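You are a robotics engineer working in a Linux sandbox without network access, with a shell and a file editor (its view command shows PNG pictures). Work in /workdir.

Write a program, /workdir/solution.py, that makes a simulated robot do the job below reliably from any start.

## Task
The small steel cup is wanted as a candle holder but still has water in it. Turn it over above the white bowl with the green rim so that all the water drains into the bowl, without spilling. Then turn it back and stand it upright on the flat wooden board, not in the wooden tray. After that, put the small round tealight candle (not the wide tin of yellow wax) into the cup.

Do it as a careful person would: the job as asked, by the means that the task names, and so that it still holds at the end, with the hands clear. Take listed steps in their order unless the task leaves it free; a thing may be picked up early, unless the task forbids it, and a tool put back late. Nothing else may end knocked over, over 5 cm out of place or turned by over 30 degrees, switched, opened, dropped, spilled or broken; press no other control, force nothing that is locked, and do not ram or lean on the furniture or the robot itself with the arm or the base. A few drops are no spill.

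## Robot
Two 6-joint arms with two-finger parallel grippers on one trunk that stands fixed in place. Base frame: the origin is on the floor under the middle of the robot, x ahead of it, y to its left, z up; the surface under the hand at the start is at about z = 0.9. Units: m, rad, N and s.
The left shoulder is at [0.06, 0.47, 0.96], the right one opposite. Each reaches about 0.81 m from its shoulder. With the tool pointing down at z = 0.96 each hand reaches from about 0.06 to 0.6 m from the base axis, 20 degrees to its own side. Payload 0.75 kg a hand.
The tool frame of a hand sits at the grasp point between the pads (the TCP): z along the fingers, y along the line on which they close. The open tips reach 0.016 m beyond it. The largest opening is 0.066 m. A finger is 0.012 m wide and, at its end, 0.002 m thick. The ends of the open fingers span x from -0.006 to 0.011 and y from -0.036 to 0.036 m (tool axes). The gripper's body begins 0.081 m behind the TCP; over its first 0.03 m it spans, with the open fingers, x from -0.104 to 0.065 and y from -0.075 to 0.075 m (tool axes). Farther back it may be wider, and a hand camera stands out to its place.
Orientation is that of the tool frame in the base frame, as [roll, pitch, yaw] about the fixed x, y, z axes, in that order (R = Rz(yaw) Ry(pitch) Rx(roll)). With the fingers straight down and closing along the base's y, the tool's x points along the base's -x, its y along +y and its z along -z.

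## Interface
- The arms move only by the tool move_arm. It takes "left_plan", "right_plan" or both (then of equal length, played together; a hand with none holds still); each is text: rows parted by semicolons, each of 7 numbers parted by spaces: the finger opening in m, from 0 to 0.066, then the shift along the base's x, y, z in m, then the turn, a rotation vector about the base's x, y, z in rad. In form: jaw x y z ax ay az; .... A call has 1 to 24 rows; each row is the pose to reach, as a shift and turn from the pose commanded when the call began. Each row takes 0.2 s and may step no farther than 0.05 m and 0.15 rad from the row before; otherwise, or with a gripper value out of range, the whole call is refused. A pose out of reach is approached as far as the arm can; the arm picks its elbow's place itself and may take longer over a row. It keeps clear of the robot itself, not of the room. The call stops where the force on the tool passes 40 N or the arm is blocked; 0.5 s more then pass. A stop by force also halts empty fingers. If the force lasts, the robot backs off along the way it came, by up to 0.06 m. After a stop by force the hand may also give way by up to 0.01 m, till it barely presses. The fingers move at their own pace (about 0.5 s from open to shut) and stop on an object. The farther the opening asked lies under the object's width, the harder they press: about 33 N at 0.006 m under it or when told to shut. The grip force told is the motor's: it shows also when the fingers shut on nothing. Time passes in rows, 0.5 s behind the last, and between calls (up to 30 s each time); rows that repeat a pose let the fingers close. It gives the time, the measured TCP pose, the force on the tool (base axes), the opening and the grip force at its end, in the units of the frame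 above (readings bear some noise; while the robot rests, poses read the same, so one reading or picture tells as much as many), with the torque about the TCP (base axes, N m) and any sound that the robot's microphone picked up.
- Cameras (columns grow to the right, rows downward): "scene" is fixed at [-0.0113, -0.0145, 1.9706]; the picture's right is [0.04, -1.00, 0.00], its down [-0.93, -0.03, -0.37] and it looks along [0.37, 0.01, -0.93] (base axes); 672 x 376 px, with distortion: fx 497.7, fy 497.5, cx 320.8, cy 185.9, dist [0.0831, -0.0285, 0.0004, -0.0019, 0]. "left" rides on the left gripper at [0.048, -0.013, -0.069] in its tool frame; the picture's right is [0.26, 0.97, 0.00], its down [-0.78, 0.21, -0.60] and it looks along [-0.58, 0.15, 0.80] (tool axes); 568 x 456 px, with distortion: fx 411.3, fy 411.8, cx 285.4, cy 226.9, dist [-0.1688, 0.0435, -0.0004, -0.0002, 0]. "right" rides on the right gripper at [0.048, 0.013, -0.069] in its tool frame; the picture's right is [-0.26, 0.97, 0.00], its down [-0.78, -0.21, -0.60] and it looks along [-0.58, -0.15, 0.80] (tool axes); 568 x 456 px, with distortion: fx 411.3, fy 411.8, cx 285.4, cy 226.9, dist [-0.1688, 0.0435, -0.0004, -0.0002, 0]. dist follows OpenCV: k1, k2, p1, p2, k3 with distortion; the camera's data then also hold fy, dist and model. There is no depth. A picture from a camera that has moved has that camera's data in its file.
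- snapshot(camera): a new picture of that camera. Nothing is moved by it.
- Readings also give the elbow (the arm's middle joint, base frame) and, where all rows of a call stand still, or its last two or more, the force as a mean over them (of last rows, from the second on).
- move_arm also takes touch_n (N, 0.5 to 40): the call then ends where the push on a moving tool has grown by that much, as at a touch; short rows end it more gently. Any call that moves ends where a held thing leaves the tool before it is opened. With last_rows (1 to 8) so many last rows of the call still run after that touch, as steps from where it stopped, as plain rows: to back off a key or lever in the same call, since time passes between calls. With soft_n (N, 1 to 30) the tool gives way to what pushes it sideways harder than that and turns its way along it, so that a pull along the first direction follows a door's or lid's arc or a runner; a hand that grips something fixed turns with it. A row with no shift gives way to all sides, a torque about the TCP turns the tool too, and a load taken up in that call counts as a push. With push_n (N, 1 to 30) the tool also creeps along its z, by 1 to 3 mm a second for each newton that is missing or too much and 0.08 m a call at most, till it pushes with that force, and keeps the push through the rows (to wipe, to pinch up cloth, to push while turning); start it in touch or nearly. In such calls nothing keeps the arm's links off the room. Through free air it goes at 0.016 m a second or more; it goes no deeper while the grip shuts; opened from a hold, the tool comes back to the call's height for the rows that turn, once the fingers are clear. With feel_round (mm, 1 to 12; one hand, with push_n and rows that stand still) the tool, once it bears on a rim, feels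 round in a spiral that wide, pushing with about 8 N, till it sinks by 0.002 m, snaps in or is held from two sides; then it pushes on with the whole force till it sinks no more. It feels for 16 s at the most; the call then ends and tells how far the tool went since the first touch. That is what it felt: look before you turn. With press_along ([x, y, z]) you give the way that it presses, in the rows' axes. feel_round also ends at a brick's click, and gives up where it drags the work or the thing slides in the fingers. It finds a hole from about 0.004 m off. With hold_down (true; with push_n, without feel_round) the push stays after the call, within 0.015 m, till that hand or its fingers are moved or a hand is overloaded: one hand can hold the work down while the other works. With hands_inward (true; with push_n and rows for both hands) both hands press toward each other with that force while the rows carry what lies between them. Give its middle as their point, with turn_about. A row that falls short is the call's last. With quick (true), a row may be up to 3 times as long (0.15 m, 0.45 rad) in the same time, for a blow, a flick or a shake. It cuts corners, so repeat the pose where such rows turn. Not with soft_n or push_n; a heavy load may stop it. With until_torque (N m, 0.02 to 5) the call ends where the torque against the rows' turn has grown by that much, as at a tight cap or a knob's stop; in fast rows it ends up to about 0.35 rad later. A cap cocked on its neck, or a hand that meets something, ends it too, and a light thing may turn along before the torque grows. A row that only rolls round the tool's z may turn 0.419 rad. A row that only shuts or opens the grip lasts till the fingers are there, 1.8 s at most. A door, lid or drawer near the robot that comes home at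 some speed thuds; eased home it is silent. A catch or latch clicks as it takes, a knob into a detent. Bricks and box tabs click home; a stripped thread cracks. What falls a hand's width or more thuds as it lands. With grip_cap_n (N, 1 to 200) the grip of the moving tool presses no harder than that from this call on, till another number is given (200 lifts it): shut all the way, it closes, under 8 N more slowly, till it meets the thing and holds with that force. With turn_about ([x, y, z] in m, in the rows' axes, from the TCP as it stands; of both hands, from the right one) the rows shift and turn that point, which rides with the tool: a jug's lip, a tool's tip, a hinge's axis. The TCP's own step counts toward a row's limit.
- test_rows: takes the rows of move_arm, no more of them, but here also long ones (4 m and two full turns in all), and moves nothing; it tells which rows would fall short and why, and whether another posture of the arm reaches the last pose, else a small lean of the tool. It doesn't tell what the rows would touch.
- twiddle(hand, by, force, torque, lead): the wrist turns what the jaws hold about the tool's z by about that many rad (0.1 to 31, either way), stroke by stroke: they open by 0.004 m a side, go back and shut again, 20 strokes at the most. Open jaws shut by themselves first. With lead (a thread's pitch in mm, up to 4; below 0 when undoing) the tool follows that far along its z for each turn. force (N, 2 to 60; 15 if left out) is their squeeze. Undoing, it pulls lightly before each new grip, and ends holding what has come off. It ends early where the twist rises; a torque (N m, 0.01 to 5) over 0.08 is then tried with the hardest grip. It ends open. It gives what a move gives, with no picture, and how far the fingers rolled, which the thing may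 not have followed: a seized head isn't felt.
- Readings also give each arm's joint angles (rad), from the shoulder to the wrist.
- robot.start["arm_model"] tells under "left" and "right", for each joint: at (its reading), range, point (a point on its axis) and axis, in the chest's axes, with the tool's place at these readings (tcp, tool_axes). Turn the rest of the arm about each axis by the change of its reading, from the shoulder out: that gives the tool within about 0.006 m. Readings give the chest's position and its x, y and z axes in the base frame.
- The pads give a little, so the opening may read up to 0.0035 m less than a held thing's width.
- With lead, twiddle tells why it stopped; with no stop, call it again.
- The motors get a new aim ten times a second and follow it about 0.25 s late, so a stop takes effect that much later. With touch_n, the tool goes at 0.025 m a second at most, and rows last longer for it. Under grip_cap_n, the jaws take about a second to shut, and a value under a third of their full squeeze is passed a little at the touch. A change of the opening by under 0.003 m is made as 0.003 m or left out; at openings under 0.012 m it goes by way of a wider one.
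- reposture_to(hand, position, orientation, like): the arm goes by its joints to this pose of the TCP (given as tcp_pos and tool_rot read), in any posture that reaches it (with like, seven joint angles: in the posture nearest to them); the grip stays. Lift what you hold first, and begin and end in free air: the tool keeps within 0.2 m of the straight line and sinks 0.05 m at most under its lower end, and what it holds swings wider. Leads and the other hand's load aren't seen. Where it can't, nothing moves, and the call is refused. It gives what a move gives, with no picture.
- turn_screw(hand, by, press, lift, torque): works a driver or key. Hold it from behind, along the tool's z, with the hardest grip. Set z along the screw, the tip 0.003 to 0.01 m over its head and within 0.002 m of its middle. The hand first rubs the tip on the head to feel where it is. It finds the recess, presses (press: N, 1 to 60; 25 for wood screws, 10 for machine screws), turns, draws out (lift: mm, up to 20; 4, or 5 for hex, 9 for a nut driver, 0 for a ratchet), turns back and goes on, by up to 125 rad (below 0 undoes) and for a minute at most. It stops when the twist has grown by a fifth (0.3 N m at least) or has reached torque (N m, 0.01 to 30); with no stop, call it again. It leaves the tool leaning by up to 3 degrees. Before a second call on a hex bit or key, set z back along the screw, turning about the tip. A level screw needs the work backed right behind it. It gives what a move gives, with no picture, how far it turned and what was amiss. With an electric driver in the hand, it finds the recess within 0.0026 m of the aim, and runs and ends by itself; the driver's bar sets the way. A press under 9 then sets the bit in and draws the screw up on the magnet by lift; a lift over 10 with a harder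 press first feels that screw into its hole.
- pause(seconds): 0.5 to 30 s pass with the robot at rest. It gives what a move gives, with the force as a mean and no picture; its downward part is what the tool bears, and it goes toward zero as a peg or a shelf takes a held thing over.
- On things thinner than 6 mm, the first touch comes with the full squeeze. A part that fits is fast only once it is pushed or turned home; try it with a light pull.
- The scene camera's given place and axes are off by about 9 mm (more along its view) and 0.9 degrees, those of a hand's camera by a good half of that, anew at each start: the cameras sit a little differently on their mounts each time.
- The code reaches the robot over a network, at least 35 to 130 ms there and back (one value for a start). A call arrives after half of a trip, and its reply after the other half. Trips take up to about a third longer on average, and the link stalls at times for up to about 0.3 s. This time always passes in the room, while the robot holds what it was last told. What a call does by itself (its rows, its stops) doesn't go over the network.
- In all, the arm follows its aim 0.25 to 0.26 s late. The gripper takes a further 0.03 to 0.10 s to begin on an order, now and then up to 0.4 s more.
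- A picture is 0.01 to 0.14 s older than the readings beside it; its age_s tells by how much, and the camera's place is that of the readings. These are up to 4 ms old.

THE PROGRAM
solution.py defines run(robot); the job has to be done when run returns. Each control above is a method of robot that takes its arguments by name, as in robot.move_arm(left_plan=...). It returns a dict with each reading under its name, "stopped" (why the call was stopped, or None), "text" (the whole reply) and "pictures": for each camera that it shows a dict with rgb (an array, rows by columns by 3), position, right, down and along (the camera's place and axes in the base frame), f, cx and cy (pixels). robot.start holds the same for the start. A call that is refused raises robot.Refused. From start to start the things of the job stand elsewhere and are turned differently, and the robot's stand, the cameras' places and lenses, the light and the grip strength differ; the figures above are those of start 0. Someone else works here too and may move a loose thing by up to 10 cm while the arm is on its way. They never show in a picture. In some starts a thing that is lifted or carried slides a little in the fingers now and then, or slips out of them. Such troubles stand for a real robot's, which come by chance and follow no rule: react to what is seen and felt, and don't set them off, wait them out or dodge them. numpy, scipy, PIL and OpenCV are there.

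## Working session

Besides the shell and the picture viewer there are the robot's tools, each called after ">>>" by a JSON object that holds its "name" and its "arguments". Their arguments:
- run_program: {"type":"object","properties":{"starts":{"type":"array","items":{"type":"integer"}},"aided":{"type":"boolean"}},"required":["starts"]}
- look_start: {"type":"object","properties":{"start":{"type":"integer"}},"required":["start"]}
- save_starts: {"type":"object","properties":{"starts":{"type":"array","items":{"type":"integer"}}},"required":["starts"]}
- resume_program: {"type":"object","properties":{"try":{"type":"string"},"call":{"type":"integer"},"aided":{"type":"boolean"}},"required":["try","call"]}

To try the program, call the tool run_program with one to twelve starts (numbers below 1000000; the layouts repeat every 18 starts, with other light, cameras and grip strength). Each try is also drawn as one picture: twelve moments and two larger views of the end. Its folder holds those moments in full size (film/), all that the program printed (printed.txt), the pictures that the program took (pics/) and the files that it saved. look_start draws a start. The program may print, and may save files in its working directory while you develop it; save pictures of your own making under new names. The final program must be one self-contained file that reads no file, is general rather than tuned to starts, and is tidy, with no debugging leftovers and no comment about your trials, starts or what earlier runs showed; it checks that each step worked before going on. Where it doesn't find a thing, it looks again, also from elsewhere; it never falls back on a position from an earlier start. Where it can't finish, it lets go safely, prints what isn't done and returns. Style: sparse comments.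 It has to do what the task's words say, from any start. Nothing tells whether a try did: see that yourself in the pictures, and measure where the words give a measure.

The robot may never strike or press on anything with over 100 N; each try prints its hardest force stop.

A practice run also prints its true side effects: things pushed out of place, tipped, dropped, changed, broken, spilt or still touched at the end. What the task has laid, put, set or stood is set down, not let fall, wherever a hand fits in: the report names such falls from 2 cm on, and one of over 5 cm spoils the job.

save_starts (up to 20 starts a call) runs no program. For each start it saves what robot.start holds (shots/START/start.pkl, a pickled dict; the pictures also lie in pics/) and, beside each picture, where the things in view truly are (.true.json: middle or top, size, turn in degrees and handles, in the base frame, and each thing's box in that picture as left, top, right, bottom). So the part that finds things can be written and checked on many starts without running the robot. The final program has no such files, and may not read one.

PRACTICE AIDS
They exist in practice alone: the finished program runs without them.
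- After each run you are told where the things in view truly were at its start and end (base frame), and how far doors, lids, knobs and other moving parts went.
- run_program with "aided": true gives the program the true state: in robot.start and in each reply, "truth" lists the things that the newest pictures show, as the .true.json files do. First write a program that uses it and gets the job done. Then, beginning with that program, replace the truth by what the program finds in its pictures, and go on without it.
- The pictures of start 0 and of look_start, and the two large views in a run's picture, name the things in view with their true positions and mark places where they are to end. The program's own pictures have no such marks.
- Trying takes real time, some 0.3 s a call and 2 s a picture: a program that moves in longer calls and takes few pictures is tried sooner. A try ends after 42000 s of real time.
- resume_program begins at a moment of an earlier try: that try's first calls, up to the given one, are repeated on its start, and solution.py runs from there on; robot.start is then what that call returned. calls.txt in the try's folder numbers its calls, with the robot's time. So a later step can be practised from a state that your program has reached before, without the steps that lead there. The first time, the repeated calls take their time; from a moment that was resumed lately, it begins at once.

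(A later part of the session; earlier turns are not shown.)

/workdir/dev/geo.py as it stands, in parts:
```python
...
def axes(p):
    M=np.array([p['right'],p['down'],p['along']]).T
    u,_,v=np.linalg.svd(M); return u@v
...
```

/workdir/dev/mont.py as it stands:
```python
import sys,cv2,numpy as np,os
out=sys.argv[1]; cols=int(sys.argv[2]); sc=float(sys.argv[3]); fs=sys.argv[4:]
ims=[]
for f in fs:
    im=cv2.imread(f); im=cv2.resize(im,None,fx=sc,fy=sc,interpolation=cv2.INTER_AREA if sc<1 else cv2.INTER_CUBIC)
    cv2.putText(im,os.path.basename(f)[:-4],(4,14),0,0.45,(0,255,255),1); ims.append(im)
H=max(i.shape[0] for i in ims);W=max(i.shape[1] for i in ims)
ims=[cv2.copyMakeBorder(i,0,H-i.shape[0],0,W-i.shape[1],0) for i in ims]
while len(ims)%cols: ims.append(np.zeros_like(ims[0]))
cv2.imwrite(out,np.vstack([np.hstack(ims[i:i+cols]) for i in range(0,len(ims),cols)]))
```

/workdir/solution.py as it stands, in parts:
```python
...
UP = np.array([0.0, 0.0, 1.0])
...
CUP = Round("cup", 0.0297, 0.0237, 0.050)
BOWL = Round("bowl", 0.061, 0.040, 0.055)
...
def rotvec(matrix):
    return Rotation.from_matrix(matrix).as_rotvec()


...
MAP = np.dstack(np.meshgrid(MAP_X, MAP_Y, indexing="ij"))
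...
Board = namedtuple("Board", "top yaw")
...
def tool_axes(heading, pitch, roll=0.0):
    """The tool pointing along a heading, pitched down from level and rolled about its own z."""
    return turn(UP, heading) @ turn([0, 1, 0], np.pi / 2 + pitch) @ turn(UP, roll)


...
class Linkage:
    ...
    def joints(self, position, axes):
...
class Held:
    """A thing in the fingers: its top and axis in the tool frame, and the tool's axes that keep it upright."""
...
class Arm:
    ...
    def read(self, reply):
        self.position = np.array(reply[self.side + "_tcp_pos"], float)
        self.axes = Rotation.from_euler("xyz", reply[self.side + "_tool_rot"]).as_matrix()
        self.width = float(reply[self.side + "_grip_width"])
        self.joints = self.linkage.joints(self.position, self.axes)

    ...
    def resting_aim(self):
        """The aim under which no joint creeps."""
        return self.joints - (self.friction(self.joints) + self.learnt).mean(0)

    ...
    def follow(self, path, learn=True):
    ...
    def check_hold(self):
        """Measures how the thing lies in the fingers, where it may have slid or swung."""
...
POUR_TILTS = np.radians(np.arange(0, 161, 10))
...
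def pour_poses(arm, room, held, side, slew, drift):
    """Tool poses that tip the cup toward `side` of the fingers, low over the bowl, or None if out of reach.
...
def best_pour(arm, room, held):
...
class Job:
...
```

View /workdir/runs/018_start8/film.png

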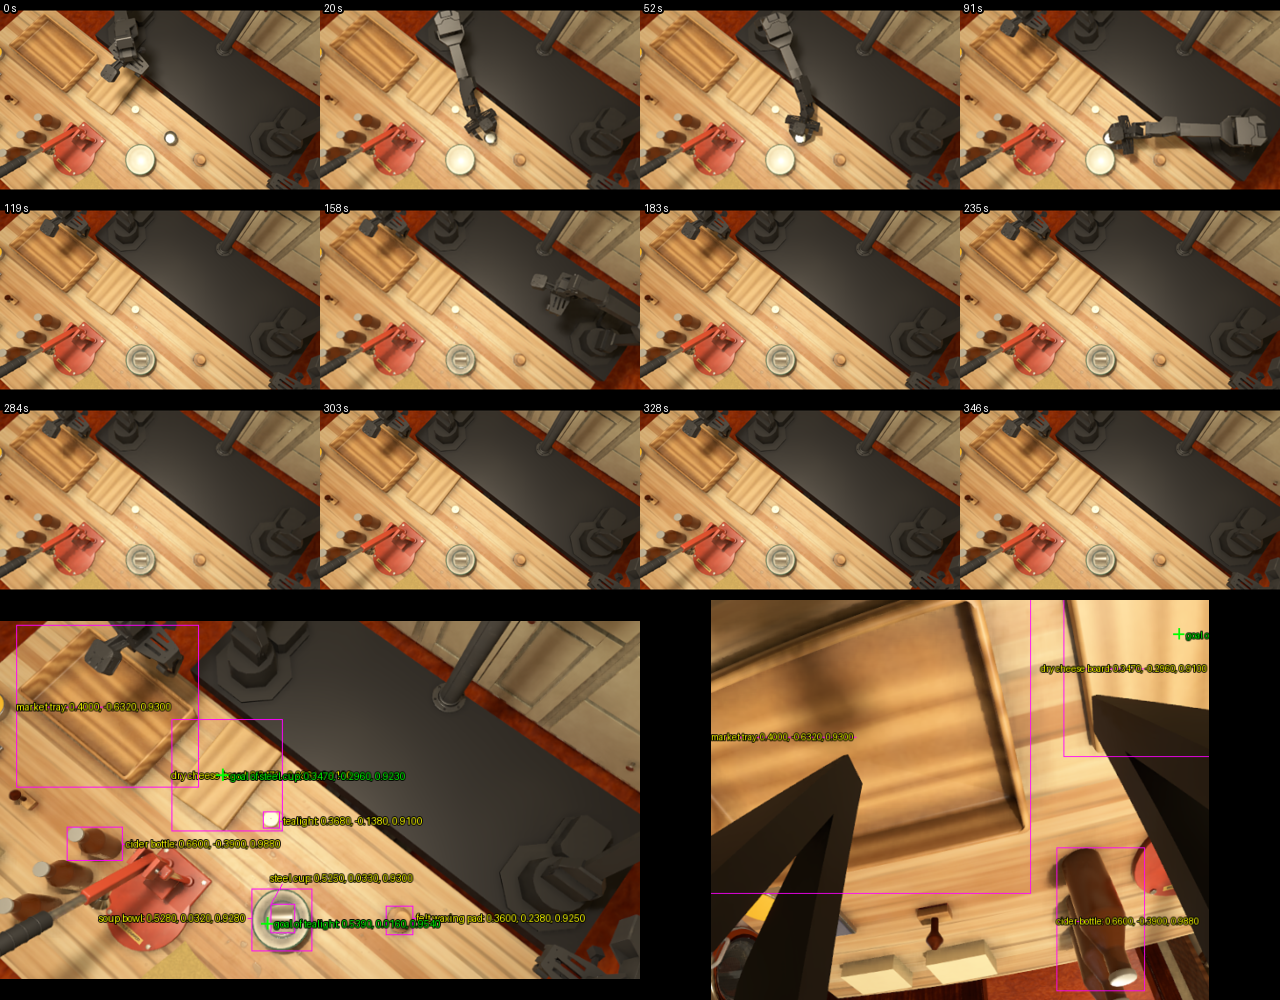

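```bash
cd /workdir && cat runs/018_start8/log.txt | cut -c1-170 | sed -n 12,125p
```

```text
[5 3s] notice () tealight True [ 354. -138.  918.] true [0.368, -0.138, 0.91] tilt 0
[6 3s] STEP empty_cup
[7 3s] notice (0.03,) bowl True [514.  32. 955.] true [0.529, 0.031, 0.928] tilt 0
[7 3s] notice (0.03,) cup True [358.  80. 950.] true [0.37, 0.075, 0.925] tilt 0
[7 3s] PICK right cup pitch 45 slew 15
[7 3s] grip (0.066, 200) w 66.0 at [ 301.4 -471.1 1166.1]
[9 15s] move r to [342.  15. 996.] err [ -6.   -5.7 -15.3] rot 1.9 w 66.0
[10 15s] fit cup [365.  76. 944.] off [ 6.6 -4.3 -5.9] axis [-0.3  3.1] sup 0.87 shown 1.00 true [0.37, 0.075, 0.925] tilt 0
[11 18s] move r to [356.  40. 965.] err [-2.2  0.6 -0.7] rot 1.0 w 66.0 within 0.004
[12 18s] fit cup [366.  77. 945.] off [1.6 1.  0.9] axis [-0.5  2.8] sup 0.89 shown 0.86 true [0.37, 0.075, 0.925] tilt 0
[16 23s] move r to [361.  53. 929.] err [-4.8  0.5 -2.6] rot 0.8 w 66.0 within 0.003
[17 23s] fit cup [365.  77. 946.] off [-0.9  0.6  0.7] axis [-0.8  1.9] sup 0.79 shown 1.00 true [0.37, 0.075, 0.925] tilt 0
[17 23s] register [ 7.2 -2.8  0. ]
[18 24s] move r to [360.  54. 929.] err [1.5 1.3 0.1] rot 0.4 w 66.0 within 0.002
[20 27s] move r to [365.  77. 929.] err [-0.2  1.1 -0.3] rot 0.2 w 66.0 within 0.002
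[22 30s] grip (0, 200) w 51.2 at [364.5  79.8 930.1]
[23 31s] move r to [364.  80. 955.] err [ 0.5 -0.4 -0.4] rot 0.4 w 51.2
[24 31s] fit cup [372.  93. 986.] off [ 6.4 16.1 15.8] axis [ 5.9 -4.7] sup 0.44 shown 0.96 true [0.367, 0.076, 0.951] tilt 1
[24 31s] fit cup [362.  73. 960.] off [-1.5  6.7  1.6] axis [ -7.4 -34. ] sup 0.36 shown 0.71 true [0.367, 0.076, 0.951] tilt 1
[24 31s] fit cup [371.  79. 988.] off [ 6.3  7.8 26.5] axis [  1.6 -19.1] sup 0.42 shown 0.78 true [0.367, 0.076, 0.951] tilt 1
[24 31s] fit cup [370.  84. 979.] off [ 4.6  7.1 17.2] axis [ 3.7 -1.9] sup 0.46 shown 0.73 true [0.367, 0.076, 0.951] tilt 1
[24 31s] fit cup [371.  85. 968.] off [4.4 2.8 6.1] axis [ 8.4 12.7] sup 0.58 shown 0.62 true [0.367, 0.076, 0.951] tilt 1
[24 31s] fit cup [369.  99. 961.] off [ 1.1 11.6  0.9] axis [ 5.2 31.6] sup 0.46 shown 0.75 true [0.367, 0.076, 0.951] tilt 1
[24 31s] check_hold top [ -9.   -1.4 -13. ] pitch 45 w 51.2 secure True
[25 39s] move r to [ 425.   36. 1040.] err [-0.1  3.6  5.7] rot 1.6 w 50.5
[26 39s] fit cup [ 422.   37. 1063.] off [-1.8  0.8  1.8] axis [-1.4  0.2] sup 0.87 shown 0.47 true [0.42, 0.038, 1.041] tilt 3
[26 39s] check_hold top [ -9.9   0.5 -14.6] pitch 45 w 50.5 secure True
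[27 39s] fit bowl [537.  25. 955.] off [16.  -4.  -0.2] axis [ 0.6 -1.1] sup 0.90 shown 0.21 true [0.529, 0.031, 0.928] tilt 0
[27 39s] register [24.1 -8.4  0. ]
[27 39s] FAILED
[27 39s] STEP recover
[28 42s] grip (0.066, 200) w 66.0 at [ 301.4  470.3 1158.2]
[28 42s] STEP empty_cup
[29 42s] notice (0.03,) bowl True [538.  24. 955.] true [0.529, 0.031, 0.928] tilt 0
[30 45s] move r to [407.  37. 968.] err [-2.3  1.4 -1.1] rot 1.0 w 50.5
[31 45s] fit cup [401.  36. 983.] off [-0.9 -0.9 -0.8] axis [-0.9  1. ] sup 0.83 shown 0.49 true [0.396, 0.037, 0.956] tilt 2
[31 45s] check_hold top [ -8.5   0.1 -14.9] pitch 45 w 50.5 secure True
[33 48s] move r to [408.  38. 951.] err [-0.6  0.6 -1.4] rot 1.3 w 50.5 within 0.004
[34 48s] fit cup [432.  47. 970.] off [28.4 10.4  3.5] axis [ 0.  -2.7] sup 0.45 shown 1.00 true [0.399, 0.037, 0.94] tilt 3
[34 48s] fit cup [409.  32. 955.] off [14.9  0.3  1.7] axis [-31.3 -19.8] sup 0.35 shown 0.88 true [0.399, 0.037, 0.94] tilt 3
[34 48s] fit cup [406.  40. 983.] off [ 7.2  5.6 26.5] axis [-16. -11.] sup 0.44 shown 0.73 true [0.399, 0.037, 0.94] tilt 3
[34 48s] fit cup [419.  42. 985.] off [15.8  5.2 26.4] axis [-3.7 -8.8] sup 0.43 shown 0.82 true [0.399, 0.037, 0.94] tilt 3
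[34 48s] fit cup [417.  35. 962.] off [ 7.5 -3.9  3. ] axis [16.3 -2.2] sup 0.60 shown 0.65 true [0.399, 0.037, 0.94] tilt 3
[34 48s] fit cup [429.  49. 983.] off [15.   7.4 25.6] axis [21.2 12.3] sup 0.41 shown 0.87 true [0.399, 0.037, 0.94] tilt 3
[34 48s] check_hold top [ -8.5   0.1 -14.9] pitch 45 w 50.5 secure True
[38 55s] lower True z 936.5 bottom 903.0
[40 57s] grip (0.066, 200) w 65.7 at [409.6  39.8 936.7]
[41 60s] move r to [371.  21. 982.] err [ 0.9 -3.   1.1] rot 0.6 w 65.7
[42 60s] fit cup [406.  38. 953.] off [1.5 0.2 0.3] axis [-1.4  3. ] sup 0.88 shown 0.77 true [0.4, 0.04, 0.925] tilt 0
[44 67s] move r to [ 300. -470. 1160.] err [-0.6 -1.2  9.6] rot 1.7 w 65.7
[44 67s] PICK left cup pitch 45 slew 30
[44 67s] grip (0.066, 200) w 66.0 at [ 301.4  470.3 1158.2]
[45 72s] move l to [344.  62. 999.] err [-2.  -0.8 -2.8] rot 0.5 w 66.0
[46 72s] fit cup [405.  45. 950.] off [-1.1  7.4 -3.3] axis [-0.4 -1.1] sup 0.85 shown 0.97 true [0.4, 0.04, 0.925] tilt 0
[47 74s] move l to [371.  58. 970.] err [-3.2 -1.3  0.2] rot 0.8 w 66.0 within 0.004
[48 74s] fit cup [403.  45. 950.] off [-1.7 -0.1  0.1] axis [-0.2 -1.1] sup 0.87 shown 1.00 true [0.4, 0.04, 0.925] tilt 0
[51 78s] move l to [382.  54. 934.] err [ 0.8  0.6 -0.3] rot 0.8 w 66.0 within 0.003
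[52 78s] fit cup [403.  44. 950.] off [-0.2 -0.8 -0.3] axis [-0.2 -1.3] sup 0.90 shown 1.00 true [0.4, 0.04, 0.925] tilt 0
[52 78s] register [21.1 -1.9  0. ]
[53 80s] move l to [382.  53. 933.] err [ 0.1 -0.5  1.6] rot 0.3 w 66.0 within 0.002
[54 81s] move l to [404.  44. 933.] err [-0.2 -1.7  0.5] rot 0.7 w 66.0 within 0.002
[56 84s] grip (0, 200) w 50.5 at [403.5  42.5 933.9]
[57 85s] move l to [404.  42. 959.] err [ 0.   0.7 -2. ] rot 0.6 w 50.5
[58 85s] fit cup [401.  43. 974.] off [-2.3 -1.2  0.8] axis [-2.1 -0.2] sup 0.82 shown 0.64 true [0.399, 0.039, 0.95] tilt 1
[58 85s] check_hold top [ -9.9  -0.4 -13.7] pitch 45 w 50.5 secure True
[59 90s] move l to [ 440.   16. 1040.] err [ 0.  -0.9 -2.6] rot 0.3 w 49.9
[60 90s] fit cup [ 438.   17. 1056.] off [ 0.2 -0.2  1.5] axis [-3.5  1.9] sup 0.87 shown 0.62 true [0.437, 0.012, 1.033] tilt 4
[60 90s] check_hold top [-11.2  -0.4 -14.6] pitch 45 w 49.9 secure True
[61 90s] fit bowl [529.  36. 954.] off [-6.1  5.3 -1.2] axis [ 0.9 -1.4] sup 0.93 shown 0.33 true [0.529, 0.031, 0.928] tilt 0
[61 90s] register [16.3  1.4  0. ]
[62 94s] move l to [ 516.   61. 1010.] err [-1.9  1.5 -0.1] rot 0.4 w 49.9 within 0.006
[63 94s] fit cup [ 513.   63. 1027.] off [ 0.7 -1.2 -0.9] axis [-2.2  0.8] sup 0.92 shown 0.63 true [0.512, 0.06, 1.006] tilt 3
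[63 94s] check_hold top [-11.5  -0.7 -13. ] pitch 45 w 49.9 secure True
[64 94s] fit bowl [532.  35. 951.] off [ 1.7  1.2 -4. ] axis [0.2 1.8] sup 0.88 shown 0.39 true [0.529, 0.031, 0.928] tilt 0
[64 94s] register [18.2  4.5  0. ]
[65 96s] move l to [ 536.   48. 1001.] err [ 1.3 -1.7 -0.3] rot 0.7 w 49.9
[67 103s] STOPPED stopped in row 6 (left hand): the held thing left the tool; the commanded pose is now the measured one
[67 103s] HEARD heard: thud
[68 108s] FAILED
[68 108s] STEP recover
[71 116s] move l to [ 300.  470. 1160.] err [-2.6  2.5  5.7] rot 1.8 w 0.0
[73 118s] grip (0.066, 200) w 66.0 at [ 299.4  473.3 1164.3]
[73 118s] grip (0.066, 200) w 65.7 at [ 300.4 -472.1 1171.2]
[73 118s] STEP empty_cup
[74 118s] notice (0.03,) bowl False  true [0.528, 0.032, 0.928] tilt 0
[74 118s] notice (0.03,) cup False  true [0.525, 0.033, 0.93] tilt 86
[75 118s] notice () bowl False  true [0.528, 0.032, 0.928] tilt 0
[75 118s] notice () cup False  true [0.525, 0.033, 0.93] tilt 86
[76 122s] move l to [ 246.  235. 1160.] err [ 3.1  0.3 -0.1] rot 2.0 w 66.0
[77 122s] notice () bowl True [514.  40. 955.] true [0.528, 0.032, 0.928] tilt 0
[77 122s] notice () cup False  true [0.525, 0.033, 0.93] tilt 86
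[78 124s] move l to [ 330.  340. 1160.] err [ 2.3  0.6 -3. ] rot 0.1 w 66.0
[79 124s] notice () cup False  true [0.525, 0.033, 0.93] tilt 86
[80 128s] move l to [ 140.  181. 1160.] err [ 0.3 -0.9 -3.1] rot 0.4 w 66.0
[81 128s] notice () cup False  true [0.525, 0.033, 0.93] tilt 86
[82 132s] move l to [ 360.  470. 1160.] err [ 4.2 -1.1 -1.2] rot 0.2 w 66.0
[83 132s] notice () cup False  true [0.525, 0.033, 0.93] tilt 86
[84 134s] move l to [ 300.  470. 1160.] err [-1.   1.2 -5. ] rot 1.0 w 66.0
[85 136s] move r to [ 246. -235. 1160.] err [-1.5 -6.7  1.9] rot 1.8 w 65.7
[86 136s] notice () cup False  true [0.525, 0.033, 0.93] tilt 86
[87 138s] move r to [ 330. -340. 1160.] err [ 0.6  2.4 -1.9] rot 0.9 w 65.7
[88 138s] notice () cup False  true [0.525, 0.033, 0.93] tilt 86
[89 142s] move r to [ 140. -181. 1160.] err [-6.5  2.5  2.1] rot 1.2 w 65.7
[90 142s] notice () cup False  true [0.525, 0.033, 0.93] tilt 86
[91 146s] move r to [ 360. -470. 1160.] err [-1.3 -0.6 -2.2] rot 1.3 w 65.7
[92 146s] notice () cup False  true [0.525, 0.033, 0.93] tilt 86
[93 148s] move r to [ 300. -470. 1160.] err [ 6.3 -5.7 10.3] rot 2.1 w 65.7
[93 148s] FAILED
[93 148s] STEP recover
[94 149s] grip (0.066, 200) w 66.0 at [ 297.1  471.7 1154.8]
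[94 149s] grip (0.066, 200) w 65.7 at [ 305.7 -475.7 1169.9]
[94 149s] STEP empty_cup
[95 149s] notice (0.03,) bowl False  true [0.528, 0.032, 0.928] tilt 0
[95 149s] notice (0.03,) cup False  true [0.525, 0.033, 0.93] tilt 86
```

```bash
cd /workdir && sed -n 64,70p runs/018_start8/calls.txt | cut -c1-900; ls runs/018_start8/film; cat runs/018_start8/log.txt | cut -c1-170 | sed -n '126,400p' | grep -E "PICK|STOP|fit|True|HEARD" | head -40; for r in runs/01[3-8]*; do echo $r; grep -E "check_hold" $r/log.txt | cut -c1-80 | grep -v "w 3[0-9]" | awk '{printf "%s ", $0; print ""}' | sed 's/check_hold top//; s/secure//' | tr '\n' ';' | cut -c1-700; echo; done
```

```text
64 94.7 s snapshot
65 96.2 s move_arm
66 100.6 s move_arm
67 102.9 s move_arm
68 108.3 s move_arm
69 109.7 s pause
70 110.9 s move_arm
00_0s.png
01_20s.png
02_52s.png
03_91s.png
04_119s.png
05_158s.png
06_183s.png
07_235s.png
08_284s.png
09_303s.png
10_328s.png
11_346s.png
[98 153s] notice () bowl True [514.  40. 955.] true [0.528, 0.032, 0.928] tilt 0
[107 167s] notice () cup True [518. 142. 950.] true [0.525, 0.033, 0.93] tilt 86
[108 172s] PICK left cup pitch 50 slew 15
[110 176s] fit cup [595. 149. 989.] off [77.3  7.2 38.9] axis [-7.1  8.2] sup 0.52 shown 1.00 true [0.525, 0.033, 0.93] tilt 86
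[116 186s] notice () bowl True [514.  40. 955.] true [0.528, 0.032, 0.928] tilt 0
[125 201s] notice () cup True [612. 306. 950.] true [0.525, 0.033, 0.93] tilt 86
[126 206s] PICK left cup pitch 45 slew 15
[128 210s] fit cup [574. 315. 977.] off [-37.9   8.9  26.6] axis [ 4.4 -3.7] sup 0.52 shown 0.88 true [0.525, 0.033, 0.93] tilt 86
[134 220s] notice () bowl True [514.  40. 955.] true [0.528, 0.032, 0.928] tilt 0
[136 222s] notice () cup True [632. 294. 950.] true [0.525, 0.033, 0.93] tilt 86
[136 222s] PICK left cup pitch 45 slew 15
[138 228s] fit cup [ 696.  248. 1013.] off [ 64.4 -46.3  63. ] axis [-13.5  -5.9] sup 0.71 shown 0.62 true [0.525, 0.033, 0.93] tilt 86
[139 229s] STOPPED stopped in row 4 (left hand): the force on the tool passed its limit at 61 N (the readings are from after the stop); the commanded pose is now the meas
[145 239s] notice () bowl True [514.  40. 955.] true [0.528, 0.032, 0.928] tilt 0
[166 270s] notice () bowl True [514.  40. 955.] true [0.528, 0.032, 0.928] tilt 0
[168 272s] notice () cup True [632. 294. 950.] true [0.525, 0.033, 0.93] tilt 86
[168 272s] PICK left cup pitch 45 slew 15
[170 278s] fit cup [ 629.  248. 1017.] off [ -3.2 -46.3  67.5] axis [-12.7  -3.5] sup 0.63 shown 0.57 true [0.525, 0.033, 0.93] tilt 86
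[176 288s] notice () bowl True [514.  40. 955.] true [0.528, 0.032, 0.928] tilt 0
[178 291s] notice () cup True [632. 294. 950.] true [0.525, 0.033, 0.93] tilt 86
[178 291s] PICK left cup pitch 45 slew 15
[180 297s] fit cup [ 670.  249. 1018.] off [ 38.2 -44.8  68.1] axis [-12.4   4.5] sup 0.59 shown 0.66 true [0.525, 0.033, 0.93] tilt 86
[186 308s] notice () bowl True [516.  38. 955.] true [0.528, 0.032, 0.928] tilt 0
[192 317s] notice () cup True [504. 554. 950.] true [0.525, 0.033, 0.93] tilt 86
[192 317s] PICK left cup pitch 45 slew -15
[194 322s] fit cup [546. 573. 911.] off [ 42.5  18.8 -39.3] axis [11.7  2.4] sup 0.63 shown 1.00 true [0.525, 0.033, 0.93] tilt 86
[200 332s] notice () bowl True [516.  40. 955.] true [0.528, 0.032, 0.928] tilt 0
[202 335s] notice () cup True [632. 294. 950.] true [0.525, 0.033, 0.93] tilt 86
[202 335s] PICK left cup pitch 45 slew 15
[204 340s] fit cup [ 640.  246. 1016.] off [  8.4 -47.9  66.3] axis [-13.8  -4.8] sup 0.67 shown 0.58 true [0.525, 0.033, 0.93] tilt 86
runs/013_start11
[19 25s]  [-11.2  -0.3 -15.6] pitch 55 w 53.3 ;[21 30s]  [-11.2  -0.3 -17.1] pitch 55 w 52.4 ;[32 52s]  [-10.7  -0.2 -18. ] pitch 55 w 51.1 ;[35 57s]  [-11.2   0.1 -17.1] pitch 55 w 51.1 ;

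runs/013_start3
[18 28s]  [-10.4   0.5 -13.4] pitch 45 w 52.2 ;[21 36s]  [-10.4   0.5 -13.4] pitch 45 w 54.2 ;[35 60s]  [-10.4   0.5 -13.4] pitch 45 w 53.6 ;[38 65s]  [-10.4   0.5 -13.4] pitch 45 w 53.6 ;[108 149s]  [ -2.7   1.1 -16.4] pitch 68 w 53.6 ;[110 151s]  [ -2.9   1.  -15.8] pitch 68 w 53.6 ;

runs/014_start3

runs/015_start3

runs/016_start11
[19 23s]  [ -9.4  -0.1 -16.7] pitch 55 w 53.2  True ;[21 26s]  [ -9.4  -0.4 -16.4] pitch 55 w 53.2  True ;[24 30s]  [ -9.6   0.1 -16.7] pitch 55 w 53.2  True ;[29 39s]  [ -8.8   0.8 -19.5] pitch 55 w 52.2  True ;[33 48s]  [ -7.   -0.1 -20.3] pitch 55 w 50.6  True ;[36 53s]  [ -6.   -0.7 -20.1] pitch 55 w 50.6  True ;[40 57s]  [ -6.9  -0.2 -19.3] pitch 55 w 50.6  True ;

runs/016_start2
[23 31s]  [-14.7   0.3 -15.5] pitch 45 w 52.2  True ;[25 37s]  [-15.2   0.3 -17.2] pitch 45 w 50.0  True ;[28 41s]  [-14.9   0.4 -17.2] pitch 45 w 50.0  True ;[33 52s]  [-21.7  -1.6 -26.7] pitch 39 w 46.1  False ;[37 63s]  [-23.    0.3 -26.6] pitch 39 w 45.7  False ;[40 68s]  [-23.    0.3 -26.6] pitch 39 w 45.4  False ;[43 73s]  [-23.6   0.7 -26.9] pitch 39 w 45.4  False ;

runs/017_start11
[20 25s]  [ -7.6  -0.5 -17. ] pitch 55 w 53.0  True ;[22 29s]  [ 0.3 -0.9 -7.2] pitch 55 w 54.8  True ;[25 34s]  [ 0.1 -0.6 -7.3] pitch 55 w 54.8  True ;[30 42s]  [ 0.5 -0.6 -7.6] pitch 55 w 54.8  True ;[33 46s]  [-1.  -0.4 -7.9] pitch 55 w 54.8  True ;[38 56s]  [ 1.9  0.4 -9.2] pitch 55 w 53.3  True ;[42 65s]  [ 1.5 -0.7 -9.8] pitch 55 w 53.3  True ;[45 70s]  [ 3.   0.2 -9.5] pitch 55 w 52.1  True ;[50 76s]  [ 4.  -0.  -9.6] pitch 55 w 52.1  True ;

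runs/017_start2
[22 31s]  [-17.7   0.  -14.2] pitch 45 w 52.6  True ;[24 38s]  [-17.3   0.6 -14.5] pitch 45 w 52.6  True ;[27 42s]  [-17.8  -0.6 -13.2] pitch 45 w 52.6  True ;[32 52s]  [-17.4  -1.4 -14.8] pitch 45 w 52.2  True ;[36 62s]  [-17.8  -0.5 -13.6] pitch 45 w 52.2  True ;[39 67s]  [-16.5   0.5 -14.8] pitch 45 w 52.2  True ;[43 71s]  [-16.8   1.3 -15.9] pitch 45 w 52.2  True ;

runs/018_start4
[17 22s]  [-11.2  -0.9 -14.7] pitch 45 w 52.8  True ;[19 28s]  [-10.7  -2.4 -16.1] pitch 45 w 52.8  True ;[22 32s]  [-11.   -0.7 -13.9] pitch 45 w 52.8  True ;[25 34s]  [-11.1  -0.8 -13.9] pitch 45 w 52.8  True ;[31 46s]  [-11.4  -1.1 -17.7] pitch 45 w 51.9  True ;[35 55s]  [-11.5  -0.1 -17.4] pitch 45 w 50.4  True ;[38 59s]  [-11.3  -0.5 -16.8] pitch 45 w 50.4  True ;[40 63s]  [-10.4  -1.5 -18.3] pitch 45 w 50.4  True ;[73 114s]  [ -7.9  -0.6 -17. ] pitch 60 w 53.4  True ;[75 118s]  [ -7.   -0.9 -16.4] pitch 60 w 53.4  True ;[78 122s]  [ -8.1  -0.9 -18.3] pitch 60 w 52.8  True ;

runs/018_start5
[21 29s]  [ -9.    0.8 -13.8] pitch 55 w 49.9  True ;[23 35s]  [ -8.4  -0.4 -13.7] pitch 55 w 49.9  True ;[27 40s]  [ -7.9  -0.  -13.7] pitch 55 w 49.9  True ;[33 50s]  [ -9.3   2.2 -14.6] pitch 55 w 49.9  True ;[37 62s]  [ -7.8  -0.4 -13.3] pitch 55 w 49.9  True ;[40 66s]  [ -9.3   0.2 -12.8] pitch 55 w 49.9  True ;[45 71s]  [ -9.3   0.3 -13. ] pitch 55 w 49.9  True ;

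runs/018_start6
[20 28s]  [ -2.7   0.1 -17.3] pitch 68 w 53.1  True ;[22 32s]  [ -3.4   0.9 -17.5] pitch 68 w 53.1  True ;[24 36s]  [ -3.4   1.3 -17.4] pitch 68 w 53.1  True ;[46 68s]  [-10.1   0.3 -12.1] pitch 45 w 51.5  True ;[49 75s]  [ -9.9   0.6 -11.4] pitch 45 w 51.5  True ;[52 79s]  [-10.1  -0.3 -10.7] pitch 45 w 51.5  True ;[58 89s]  [ -9.8  -1.8 -13.4] pitch 45 w 51.2  True ;[61 97s]  [-10.    0.3 -11.6] pitch 45 w 51.2  True ;[64 103s]  [ -8.9  -1.  -12.2] pitch 45 w 51.2  True ;[67 106s]  [ -7.9  -1.1 -12.1] pitch 45 w 51.2  True ;

runs/018_start8
[24 31s]  [ -9.   -1.4 -13. ] pitch 45 w 51.2  True ;[26 39s]  [ -9.9   0.5 -14.6] pitch 45 w 50.5  True ;[31 45s]  [ -8.5   0.1 -14.9] pitch 45 w 50.5  True ;[34 48s]  [ -8.5   0.1 -14.9] pitch 45 w 50.5  True ;[58 85s]  [ -9.9  -0.4 -13.7] pitch 45 w 50.5  True ;[60 90s]  [-11.2  -0.4 -14.6] pitch 45 w 49.9  True ;[63 94s]  [-11.5  -0.7 -13. ] pitch 45 w 49.9  True ;
grep: runs/014_start3/log.txt: No such file or directory
grep: runs/015_start3/log.txt: No such file or directory
```

```bash
cd /workdir/dev && cat mkexp.sh; echo; sed -n 1,40p exp_wick.py; cd ..; cat runs/018_start8/printed.txt | head -5; ls runs/018_start8/pics | sed -n 1,60p | tr '\n' ' '
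```

```text
#!/bin/sh
cd /workdir/dev; cat parts/*.py > sol.py; (cat sol.py; echo "PARAMS=$2"; cat $1) > ../solution.py


def run(robot):
    P = dict(PARAMS)
    job = Job(robot); job.prepare(); room = job.room
    top = room.tops[TEALIGHT]
    arm = min(job.arms, key=lambda a: apart(a.linkage.shoulder, top))
    def tr():
        o = robot.snapshot(camera=arm.side)
        return [(t['centre'], t['tilt']) for t in o['truth'] if 'tealight' in t['name'] and 'centre' in t]
    level = axes = tool_axes(arm.linkage.heading(top), np.pi / 2); up = UP
    arm.travel(approach(TEALIGHT, top, axes)[0], axes)
    if arm.look(TEALIGHT, top, 0.04, up) is None:
        arm.park(BRISK); job.survey(TEALIGHT); top = room.tops[TEALIGHT]
        level = axes = tool_axes(arm.linkage.heading(top), np.pi / 2)
        arm.travel(approach(TEALIGHT, top, axes)[0], axes)
    for search in (0.04, 0.02):
        seen = arm.look(TEALIGHT, top, search, up); top, up = seen.top, unit(up + seen.axis); axes = swing(UP, up) @ level
        arm.move((approach(TEALIGHT, top, axes, up)[1], axes), speed=GENTLE, within=0.003)
    arm.grip(0.016)
    pad = np.array([0.0045, 0, 0.016])
    for h in (0.012, 0.012):
        arm.move((top + h * up - axes @ pad, axes), speed=SLOW, within=0.0015)
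        seen = arm.look(TEALIGHT, top, 0.012, up); print('seen', seen)
        if seen: top = seen.top
    arm.move((top + P['h'] * up - axes @ pad, axes), speed=SLOW, within=0.001)
    print('before', arm.position, (top - arm.position) @ arm.axes, tr())
    arm.grip(0, P['f'])
    print('closed', arm.width, arm.position, tr())
    arm.empty = lambda: False
    arm.move((arm.position + 0.03 * UP, axes), speed=SLOW)
    print('lifted', arm.width, arm.position, tr())
    arm.move((arm.position + [0.05, 0, 0.05], axes), speed=BRISK)
    print('moved', arm.width, arm.position, tr())
    arm.move((arm.position + [-0.05, 0, 0.0], axes), speed=BRISK)
    print('moved', arm.width, arm.position, tr())
    robot.pause(seconds=10)
    print('waited', arm.width, arm.position, tr())
    arm.move((top + 0.002 * up - axes @ pad, axes), speed=SLOW, within=0.001)
    arm.grip(0.016)
    print('open', arm.width, arm.position, tr())
the cup can't be turned over as it is held
the cup is not in the fingers
can't find the cup
the cup is not where it was seen
the cup is not where it was seen
000_left.json 000_left.png 000_right.json 000_right.png 000_scene.json 000_scene.png 001_left.json 001_left.png 003_right.json 003_right.png 004_scene.json 004_scene.png 005_scene.json 005_scene.png 006_scene.json 006_scene.png 007_scene.json 007_scene.png 011_right.json 011_right.png 013_right.json 013_right.png 019_right.json 019_right.png 028_right.json 028_right.png 031_right.json 031_right.png 032_right.json 032_right.png 034_scene.json 034_scene.png 036_right.json 036_right.png 040_right.json 040_right.png 050_right.json 050_right.png 055_left.json 055_left.png 058_left.json 058_left.png 062_left.json 062_left.png 070_left.json 070_left.png 072_left.json 072_left.png 073_left.json 073_left.png 076_left.json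 076_left.png 077_left.json 077_left.png 091_scene.json 091_scene.png 092_scene.json 092_scene.png 094_left.json 094_left.png 
```

```bash
cd /workdir/dev && cat > exp_slip.py <<'E'


def run(robot):
    P = dict(PARAMS)
    print([k for k in robot.start if 'model' in k or 'chest' in k])
    job = Job(robot); room = job.room; arm = job.arms[0]
    arm.mount = np.array(P['mount']); arm.jaw = 0.0
    room.board = Board(np.array([0.347, -0.296, 0.92]), 0.07); room.tops = {BOWL: np.array([0.533, 0.036, 0.955])}
    room.low = room.tall = room.bare = np.ones(MAP.shape[:2])
    arm.held = Held(CUP, np.array([-11.5, -0.7, -13.]) / 1000, UP @ tool_axes(0, np.pi / 4))
    arm.aim = arm.resting_aim()
    way = best_pour(arm, room, arm.held).value
    print('way', np.degrees(way[:2]), way[2])
    poses = pour_poses(arm, room, arm.held, *way)
    print('start err', arm.position - poses[0][0], rotvec(poses[0][1] @ arm.axes.T))
    arc = np.cumsum([0] + [np.linalg.norm(rotvec(b[1] @ a[1].T)) for a, b in zip(poses, poses[1:])])
    path = CubicSpline(arc, [arm.linkage.joints(*pose) for pose in poses])
    def sweep(end):
        steps = np.linspace(0, arc[-1], 100)
        start = steps[np.linalg.norm(path(steps) - arm.joints, axis=1).argmin()]
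        arm.follow(path(np.linspace(start, end, int(abs(end - start) / 0.125) + 2)[1:]))
    def say(tag):
        o = robot.snapshot(camera=arm.side); arm.check_hold()
        print(tag, f"w {arm.width*1000:.1f} f {o['left_gripper_force']}", (arm.held.top * 1000).round(1), [(t['centre'], t['tilt']) for t in o['truth'] if 'steel cup' in t['name']])
    for k in range(P['n']):
        sweep(arc[np.searchsorted(POUR_TILTS, 2.05)]); say('mid')
        sweep(arc[-1]); say('end')
        arm.read(robot.pause(seconds=1.5)); say('paused')
        sweep(0); say('back')
E
grep calibrate ../runs/018_start8/log.txt; ./mkexp.sh exp_slip.py "dict(n=3,mount=[$(grep calibrate ../runs/018_start8/log.txt | head -1 | sed 's/.*True \[//; s/\]//' | awk '{print $1/1000","$2/1000","$3/1000}')])"; grep PARAMS= ../solution.py
```

```text
[1 0s] calibrate True [ 10.9  -2.7 -13.3]
[3 3s] calibrate True [-1.9 -4.   0.9]
PARAMS=dict(n=3,mount=[0.0109,-0.0027,-0.0133])
```

>>> {"name": "resume_program", "arguments": {"try": "018_start8", "call": 65, "aided": true}}

```text
start 8: the program crashed; ended at 101 s after 3 calls; force stops 0; side effects: dredger tipped; dredger is still touched; dredger does not stay where it was left; picture: runs/019_start8/film.png
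truly, at the start (base frame, m): steel cup middle [0.37, 0.075, 0.925], turned -74.0 degrees; soup bowl middle [0.529, 0.031, 0.928], turned 159.0 degrees; dry cheese board middle [0.347, -0.296, 0.91], turned -176.0 degrees; tealight middle [0.368, -0.138, 0.91], turned -108.0 degrees; comfrey packet middle [0.48, 0.42, 0.909], turned 86.0 degrees; felt waxing pad middle [0.36, 0.238, 0.925], turned 97.0 degrees; bottle capper lever middle [0.703, -0.22, 1.244], turned to -0.0 degrees (shut 0.0, open 53.0); soap press lever middle [0.701, 0.3, 1.113], turned to -0.0 degrees (shut 0.0, open 53.0)
truly, at the end (base frame, m): steel cup middle [0.531, 0.026, 1.053], turned 37.0 degrees; soup bowl middle [0.529, 0.031, 0.928], turned 159.0 degrees; dry cheese board middle [0.347, -0.296, 0.91], turned -176.0 degrees; tealight middle [0.368, -0.138, 0.91], turned -108.0 degrees; felt waxing pad middle [0.36, 0.238, 0.925], turned 97.0 degrees; jar wiping rag middle [0.803, -0.033, 0.901], its own corners [[0.723, 0.068, 0.901], [0.702, -0.107, 0.901], [0.878, -0.13, 0.901], [0.899, 0.046, 0.901]], 100% lying open; market tray middle [0.4, -0.632, 0.93], turned 90.0 degrees; bottle capper lever middle [0.703, -0.22, 1.244], turned to -0.0 degrees (shut 0.0, open 53.0); cider bottle middle [0.66, -0.39, 0.988], turned 92.0 degrees
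truly, parts that move: bottle capper lever turns from 0 (shut) to 53 (open) degrees: -0 at the start, -0 to -0 on the way, -0 at the end; soap press lever turns from 0 (shut) to 53 (open) degrees: -0 at the start, -0 to -0 on the way, -0 at the end
['chest position', 'chest axes', 'arm_model']
way [58. -0.] 0.45
start err [ 1.38217589e-02  1.39205448e-02 -3.80437226e-05] [0.00960168 0.00149387 0.00926588]
Traceback (most recent call last):
  File "solution.py", line 1424, in run
    sweep(arc[np.searchsorted(POUR_TILTS, 2.05)]); say('mid')
                                                   ~~~^^^^^^^
  File "solution.py", line 1422, in say
    print(tag, f"w {arm.width*1000:.1f} f {o['left_gripper_force']}", (arm.held.top * 1000).round(1), [(t['centre'], t['tilt']) for t in o['truth'] if 'steel cup' in t['name']])
                                           ~^^^^^^^^^^^^^^^^^^^^^^
KeyError: 'left_gripper_force'
```

```bash
cd /workdir/dev && sed -i "s/ f {o\['left_gripper_force'\]}//" exp_slip.py && ./mkexp.sh exp_slip.py "dict(n=3,mount=[0.0109,-0.0027,-0.0133])"
```

```text
(no output)
```

>>> {"name": "resume_program", "arguments": {"try": "018_start8", "call": 65, "aided": true}}

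```text
start 8: the program crashed; ended at 105 s after 4 calls; force stops 0; side effects: dredger tipped; dredger was dropped, not set down; steel cup was let fall 19 cm into its place; picture: runs/020_start8/film.png
truly, at the start (base frame, m): steel cup middle [0.37, 0.075, 0.925], turned -74.0 degrees; soup bowl middle [0.529, 0.031, 0.928], turned 159.0 degrees; dry cheese board middle [0.347, -0.296, 0.91], turned -176.0 degrees; tealight middle [0.368, -0.138, 0.91], turned -108.0 degrees; comfrey packet middle [0.48, 0.42, 0.909], turned 86.0 degrees; felt waxing pad middle [0.36, 0.238, 0.925], turned 97.0 degrees; bottle capper lever middle [0.703, -0.22, 1.244], turned to -0.0 degrees (shut 0.0, open 53.0); soap press lever middle [0.701, 0.3, 1.113], turned to -0.0 degrees (shut 0.0, open 53.0)
truly, at the end (base frame, m): steel cup middle [0.528, 0.031, 0.93], turned 174.0 degrees; soup bowl middle [0.529, 0.031, 0.928], turned 159.0 degrees; dry cheese board middle [0.347, -0.296, 0.91], turned -176.0 degrees; tealight middle [0.368, -0.138, 0.91], turned -108.0 degrees; market tray middle [0.4, -0.632, 0.93], turned 90.0 degrees; bottle capper lever middle [0.703, -0.22, 1.244], turned to -0.0 degrees (shut 0.0, open 53.0); felt waxing pad middle [0.36, 0.238, 0.925], turned 97.0 degrees; jar wiping rag middle [0.803, -0.033, 0.901], its own corners [[0.723, 0.068, 0.901], [0.702, -0.107, 0.901], [0.878, -0.13, 0.901], [0.899, 0.046, 0.901]], 100% lying open; cider bottle middle [0.66, -0.39, 0.988], turned 92.0 degrees
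truly, parts that move: bottle capper lever turns from 0 (shut) to 53 (open) degrees: -0 at the start, -0 to -0 on the way, -0 at the end; soap press lever turns from 0 (shut) to 53 (open) degrees: -0 at the start, -0 to -0 on the way, -0 at the end
['chest position', 'chest axes', 'arm_model']
way [58. -0.] 0.45
start err [ 1.38217589e-02  1.39205448e-02 -3.80437226e-05] [0.00960168 0.00149387 0.00926588]
mid w 49.6 [-12.3   0.4 -12.8] [([0.531, 0.025, 1.052], 119)]
Traceback (most recent call last):
  File "solution.py", line 1425, in run
    sweep(arc[-1]); say('end')
    ~~~~~^^^^^^^^^
  File "solution.py", line 1419, in sweep
    arm.follow(path(np.linspace(start, end, int(abs(end - start) / 0.125) + 2)[1:]))
    ~~~~~~~~~~^^^^^^^^^^^^^^^^^^^^^^^^^^^^^^^^^^^^^^^^^^^^^^^^^^^^^^^^^^^^^^^^^^^^^^
  File "solution.py", line 722, in follow
    self.send(aims)
    ~~~~~~~~~^^^^^^
  File "solution.py", line 707, in send
    raise Trouble(f"the {self.side} arm {reply['stopped']}")
<run_path>.Trouble: the left arm stopped in row 6 (left hand): the held thing left the tool; the commanded pose is now the measured one
```

```bash
cd /workdir/dev && python - <<'E'
s=open('exp_slip.py').read()
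s=s[:s.index("    for k in range(P['n']):")]+'''    mid = arc[np.searchsorted(POUR_TILTS, 2.05)]
    try:
        sweep(mid); say('mid')
        for k in range(3):
            arm.read(robot.pause(seconds=2)); say('wait')
        for s in np.linspace(mid, arc[-1], 8)[1:]:
            arm.follow([path(s)]); say(f'{s:.2f} {np.degrees(arm.joints).round()} {(arm.position*1000).round()}')
        for k in range(3):
            arm.read(robot.pause(seconds=2)); say('wait')
        sweep(0); say('back')
    except Trouble as t:
        print(t)
'''
open('exp_slip.py','w').write(s)
E
./mkexp.sh exp_slip.py "dict(n=3,mount=[0.0109,-0.0027,-0.0133])"
```

```text
(no output)
```

>>> {"name": "resume_program", "arguments": {"try": "018_start8", "call": 65, "aided": true}}

```text
start 8: the program ran to its end; ended at 124 s after 22 calls; force stops 0; side effects: dredger tipped; dredger was dropped, not set down; steel cup was let fall 18 cm into its place; picture: runs/021_start8/film.png
truly, at the start (base frame, m): steel cup middle [0.37, 0.075, 0.925], turned -74.0 degrees; soup bowl middle [0.529, 0.031, 0.928], turned 159.0 degrees; dry cheese board middle [0.347, -0.296, 0.91], turned -176.0 degrees; tealight middle [0.368, -0.138, 0.91], turned -108.0 degrees; comfrey packet middle [0.48, 0.42, 0.909], turned 86.0 degrees; felt waxing pad middle [0.36, 0.238, 0.925], turned 97.0 degrees; bottle capper lever middle [0.703, -0.22, 1.244], turned to -0.0 degrees (shut 0.0, open 53.0); soap press lever middle [0.701, 0.3, 1.113], turned to -0.0 degrees (shut 0.0, open 53.0)
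truly, at the end (base frame, m): steel cup middle [0.533, 0.034, 0.93], turned -101.0 degrees; soup bowl middle [0.529, 0.032, 0.928], turned 155.0 degrees; dry cheese board middle [0.347, -0.296, 0.91], turned -176.0 degrees; tealight middle [0.368, -0.138, 0.91], turned -108.0 degrees; market tray middle [0.4, -0.632, 0.93], turned 90.0 degrees; felt waxing pad middle [0.36, 0.238, 0.925], turned 97.0 degrees; bottle capper lever middle [0.703, -0.22, 1.244], turned to -0.0 degrees (shut 0.0, open 53.0); jar wiping rag middle [0.803, -0.033, 0.901], its own corners [[0.723, 0.068, 0.901], [0.702, -0.107, 0.901], [0.878, -0.13, 0.901], [0.899, 0.046, 0.901]], 100% lying open; cider bottle middle [0.66, -0.39, 0.988], turned 92.0 degrees
truly, parts that move: bottle capper lever turns from 0 (shut) to 53 (open) degrees: -0 at the start, -0 to -0 on the way, -0 at the end; soap press lever turns from 0 (shut) to 53 (open) degrees: -0 at the start, -0 to -0 on the way, -0 at the end
['chest position', 'chest axes', 'arm_model']
way [58. -0.] 0.45
start err [ 1.38217589e-02  1.39205448e-02 -3.80437226e-05] [0.00960168 0.00149387 0.00926588]
mid w 49.0 [-13.3   0.1 -15.7] [([0.533, 0.028, 1.053], 118)]
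wait w 49.0 [-13.4   0.3 -15.4] [([0.533, 0.028, 1.052], 118)]
wait w 49.0 [-13.5   0.3 -15.5] [([0.533, 0.028, 1.051], 118)]
wait w 49.0 [-13.6   0.3 -15.4] [([0.533, 0.028, 1.05], 118)]
2.40 [ -29.   42.   65. -113.   59.  -15.] [ 532.   32. 1067.] w 49.0 [-13.8   1.1 -13.6] [([0.53, 0.028, 1.067], 124)]
2.50 [ -29.   42.   66. -119.   61.  -15.] [ 531.   32. 1085.] w 49.0 [-13.3   0.2 -15. ] [([0.529, 0.028, 1.086], 130)]
2.60 [ -29.   42.   64. -122.   62.  -17.] [ 533.   33. 1111.] w 50.2 [-13.3   0.2 -15. ] [([0.537, 0.031, 1.099], 139)]
the left arm stopped in row 1 (left hand): the held thing left the tool; the commanded pose is now the measured one
```

```bash
cd /workdir && ls runs/021_start8/pics | grep png | tr '\n' ' '; cat runs/021_start8/calls.txt | tail -8; python dev/mont.py /tmp/m0.png 3 0.8 $(ls runs/021_start8/pics/*left.png | tail -5) runs/021_start8/film/10*.png
```

```text
084_left.png 085_left.png 087_left.png 088_left.png 091_left.png 092_left.png 094_left.png 095_left.png 098_left.png 099_left.png 101_left.png 102_left.png 104_left.png 105_left.png 80 114.5 s snapshot
81 116.7 s move_arm
82 116.7 s snapshot
83 116.8 s snapshot
84 118.5 s move_arm
85 118.6 s snapshot
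86 118.7 s snapshot
87 123.6 s move_arm
```

View /tmp/m0.png

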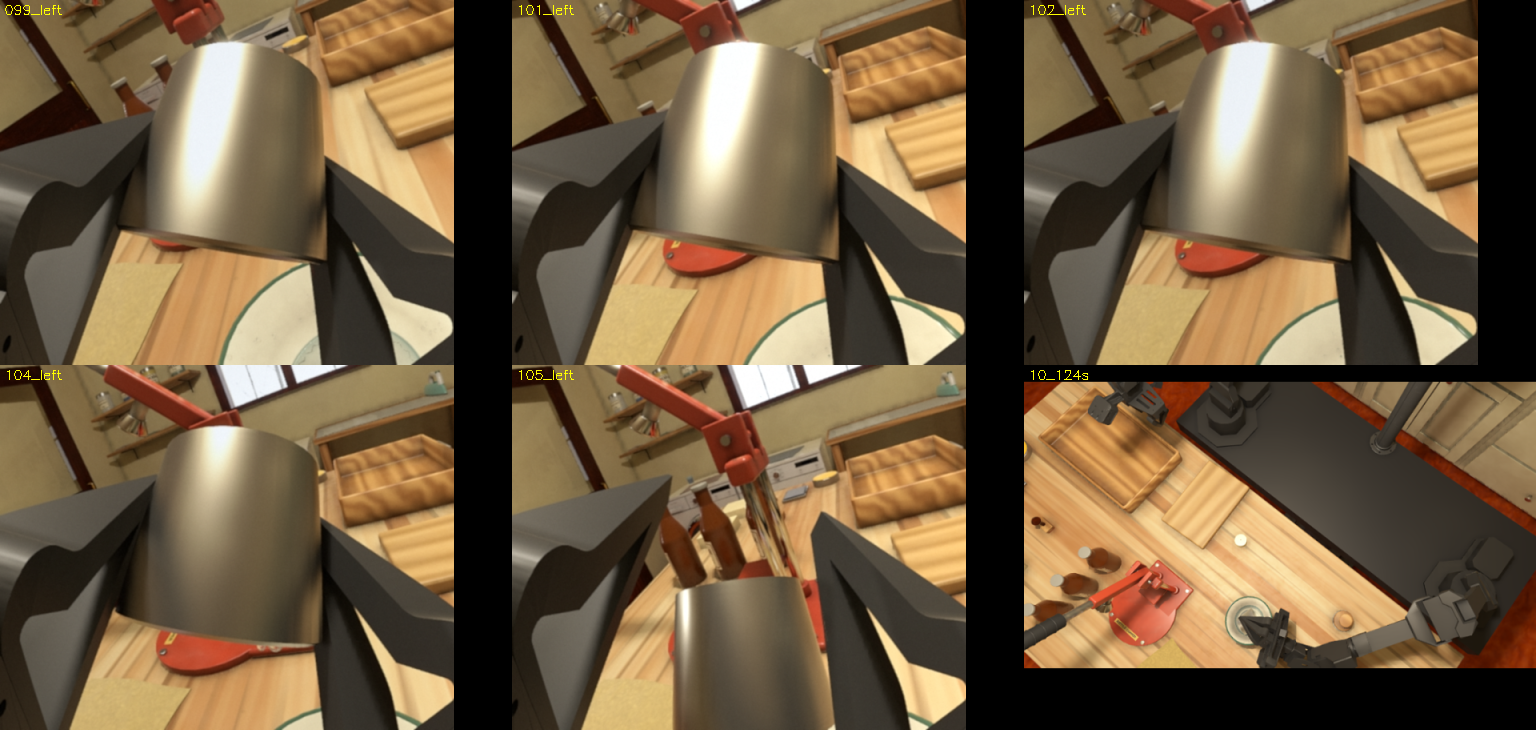

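```bash
cd /workdir && python - <<'E'
import pickle,cv2,numpy as np
L=pickle.load(open('runs/018_start8/log.pkl','rb'))
for n,p,t in L['scenes']:
    if n==74:
        print([x for x in t if 'steel' in x['name'] or 'bowl' in x['name']])
        b=[x for x in t if 'bowl' in x['name']][0]['box']
        im=p['rgb'][b[1]-15:b[3]+15,b[0]-15:b[2]+15,::-1]
        a=cv2.resize(im,(456,456),interpolation=cv2.INTER_CUBIC)
import glob
fs=sorted(glob.glob('runs/018_start8/pics/09[3-9]_left.png'));print(fs)
cv2.imwrite('/tmp/m0.png',np.hstack([a]+[cv2.imread(f) for f in fs[:2]]))
E
```

```text
[{'name': 'steel cup', 'centre': [0.525, 0.033, 0.93], 'size': [0.06, 0.06, 0.05], 'yaw': 37.0, 'tilt': 86, 'foot_top_z': [0.889, 0.971]}, {'name': 'soup bowl', 'centre': [0.528, 0.032, 0.928], 'size': [0.13, 0.124, 0.056], 'yaw': 160.0, 'tilt': 0, 'foot_top_z': [0.9, 0.956]}]Traceback (most recent call last):
  File "<stdin>", line 6, in <module>
KeyError: 'box'
```

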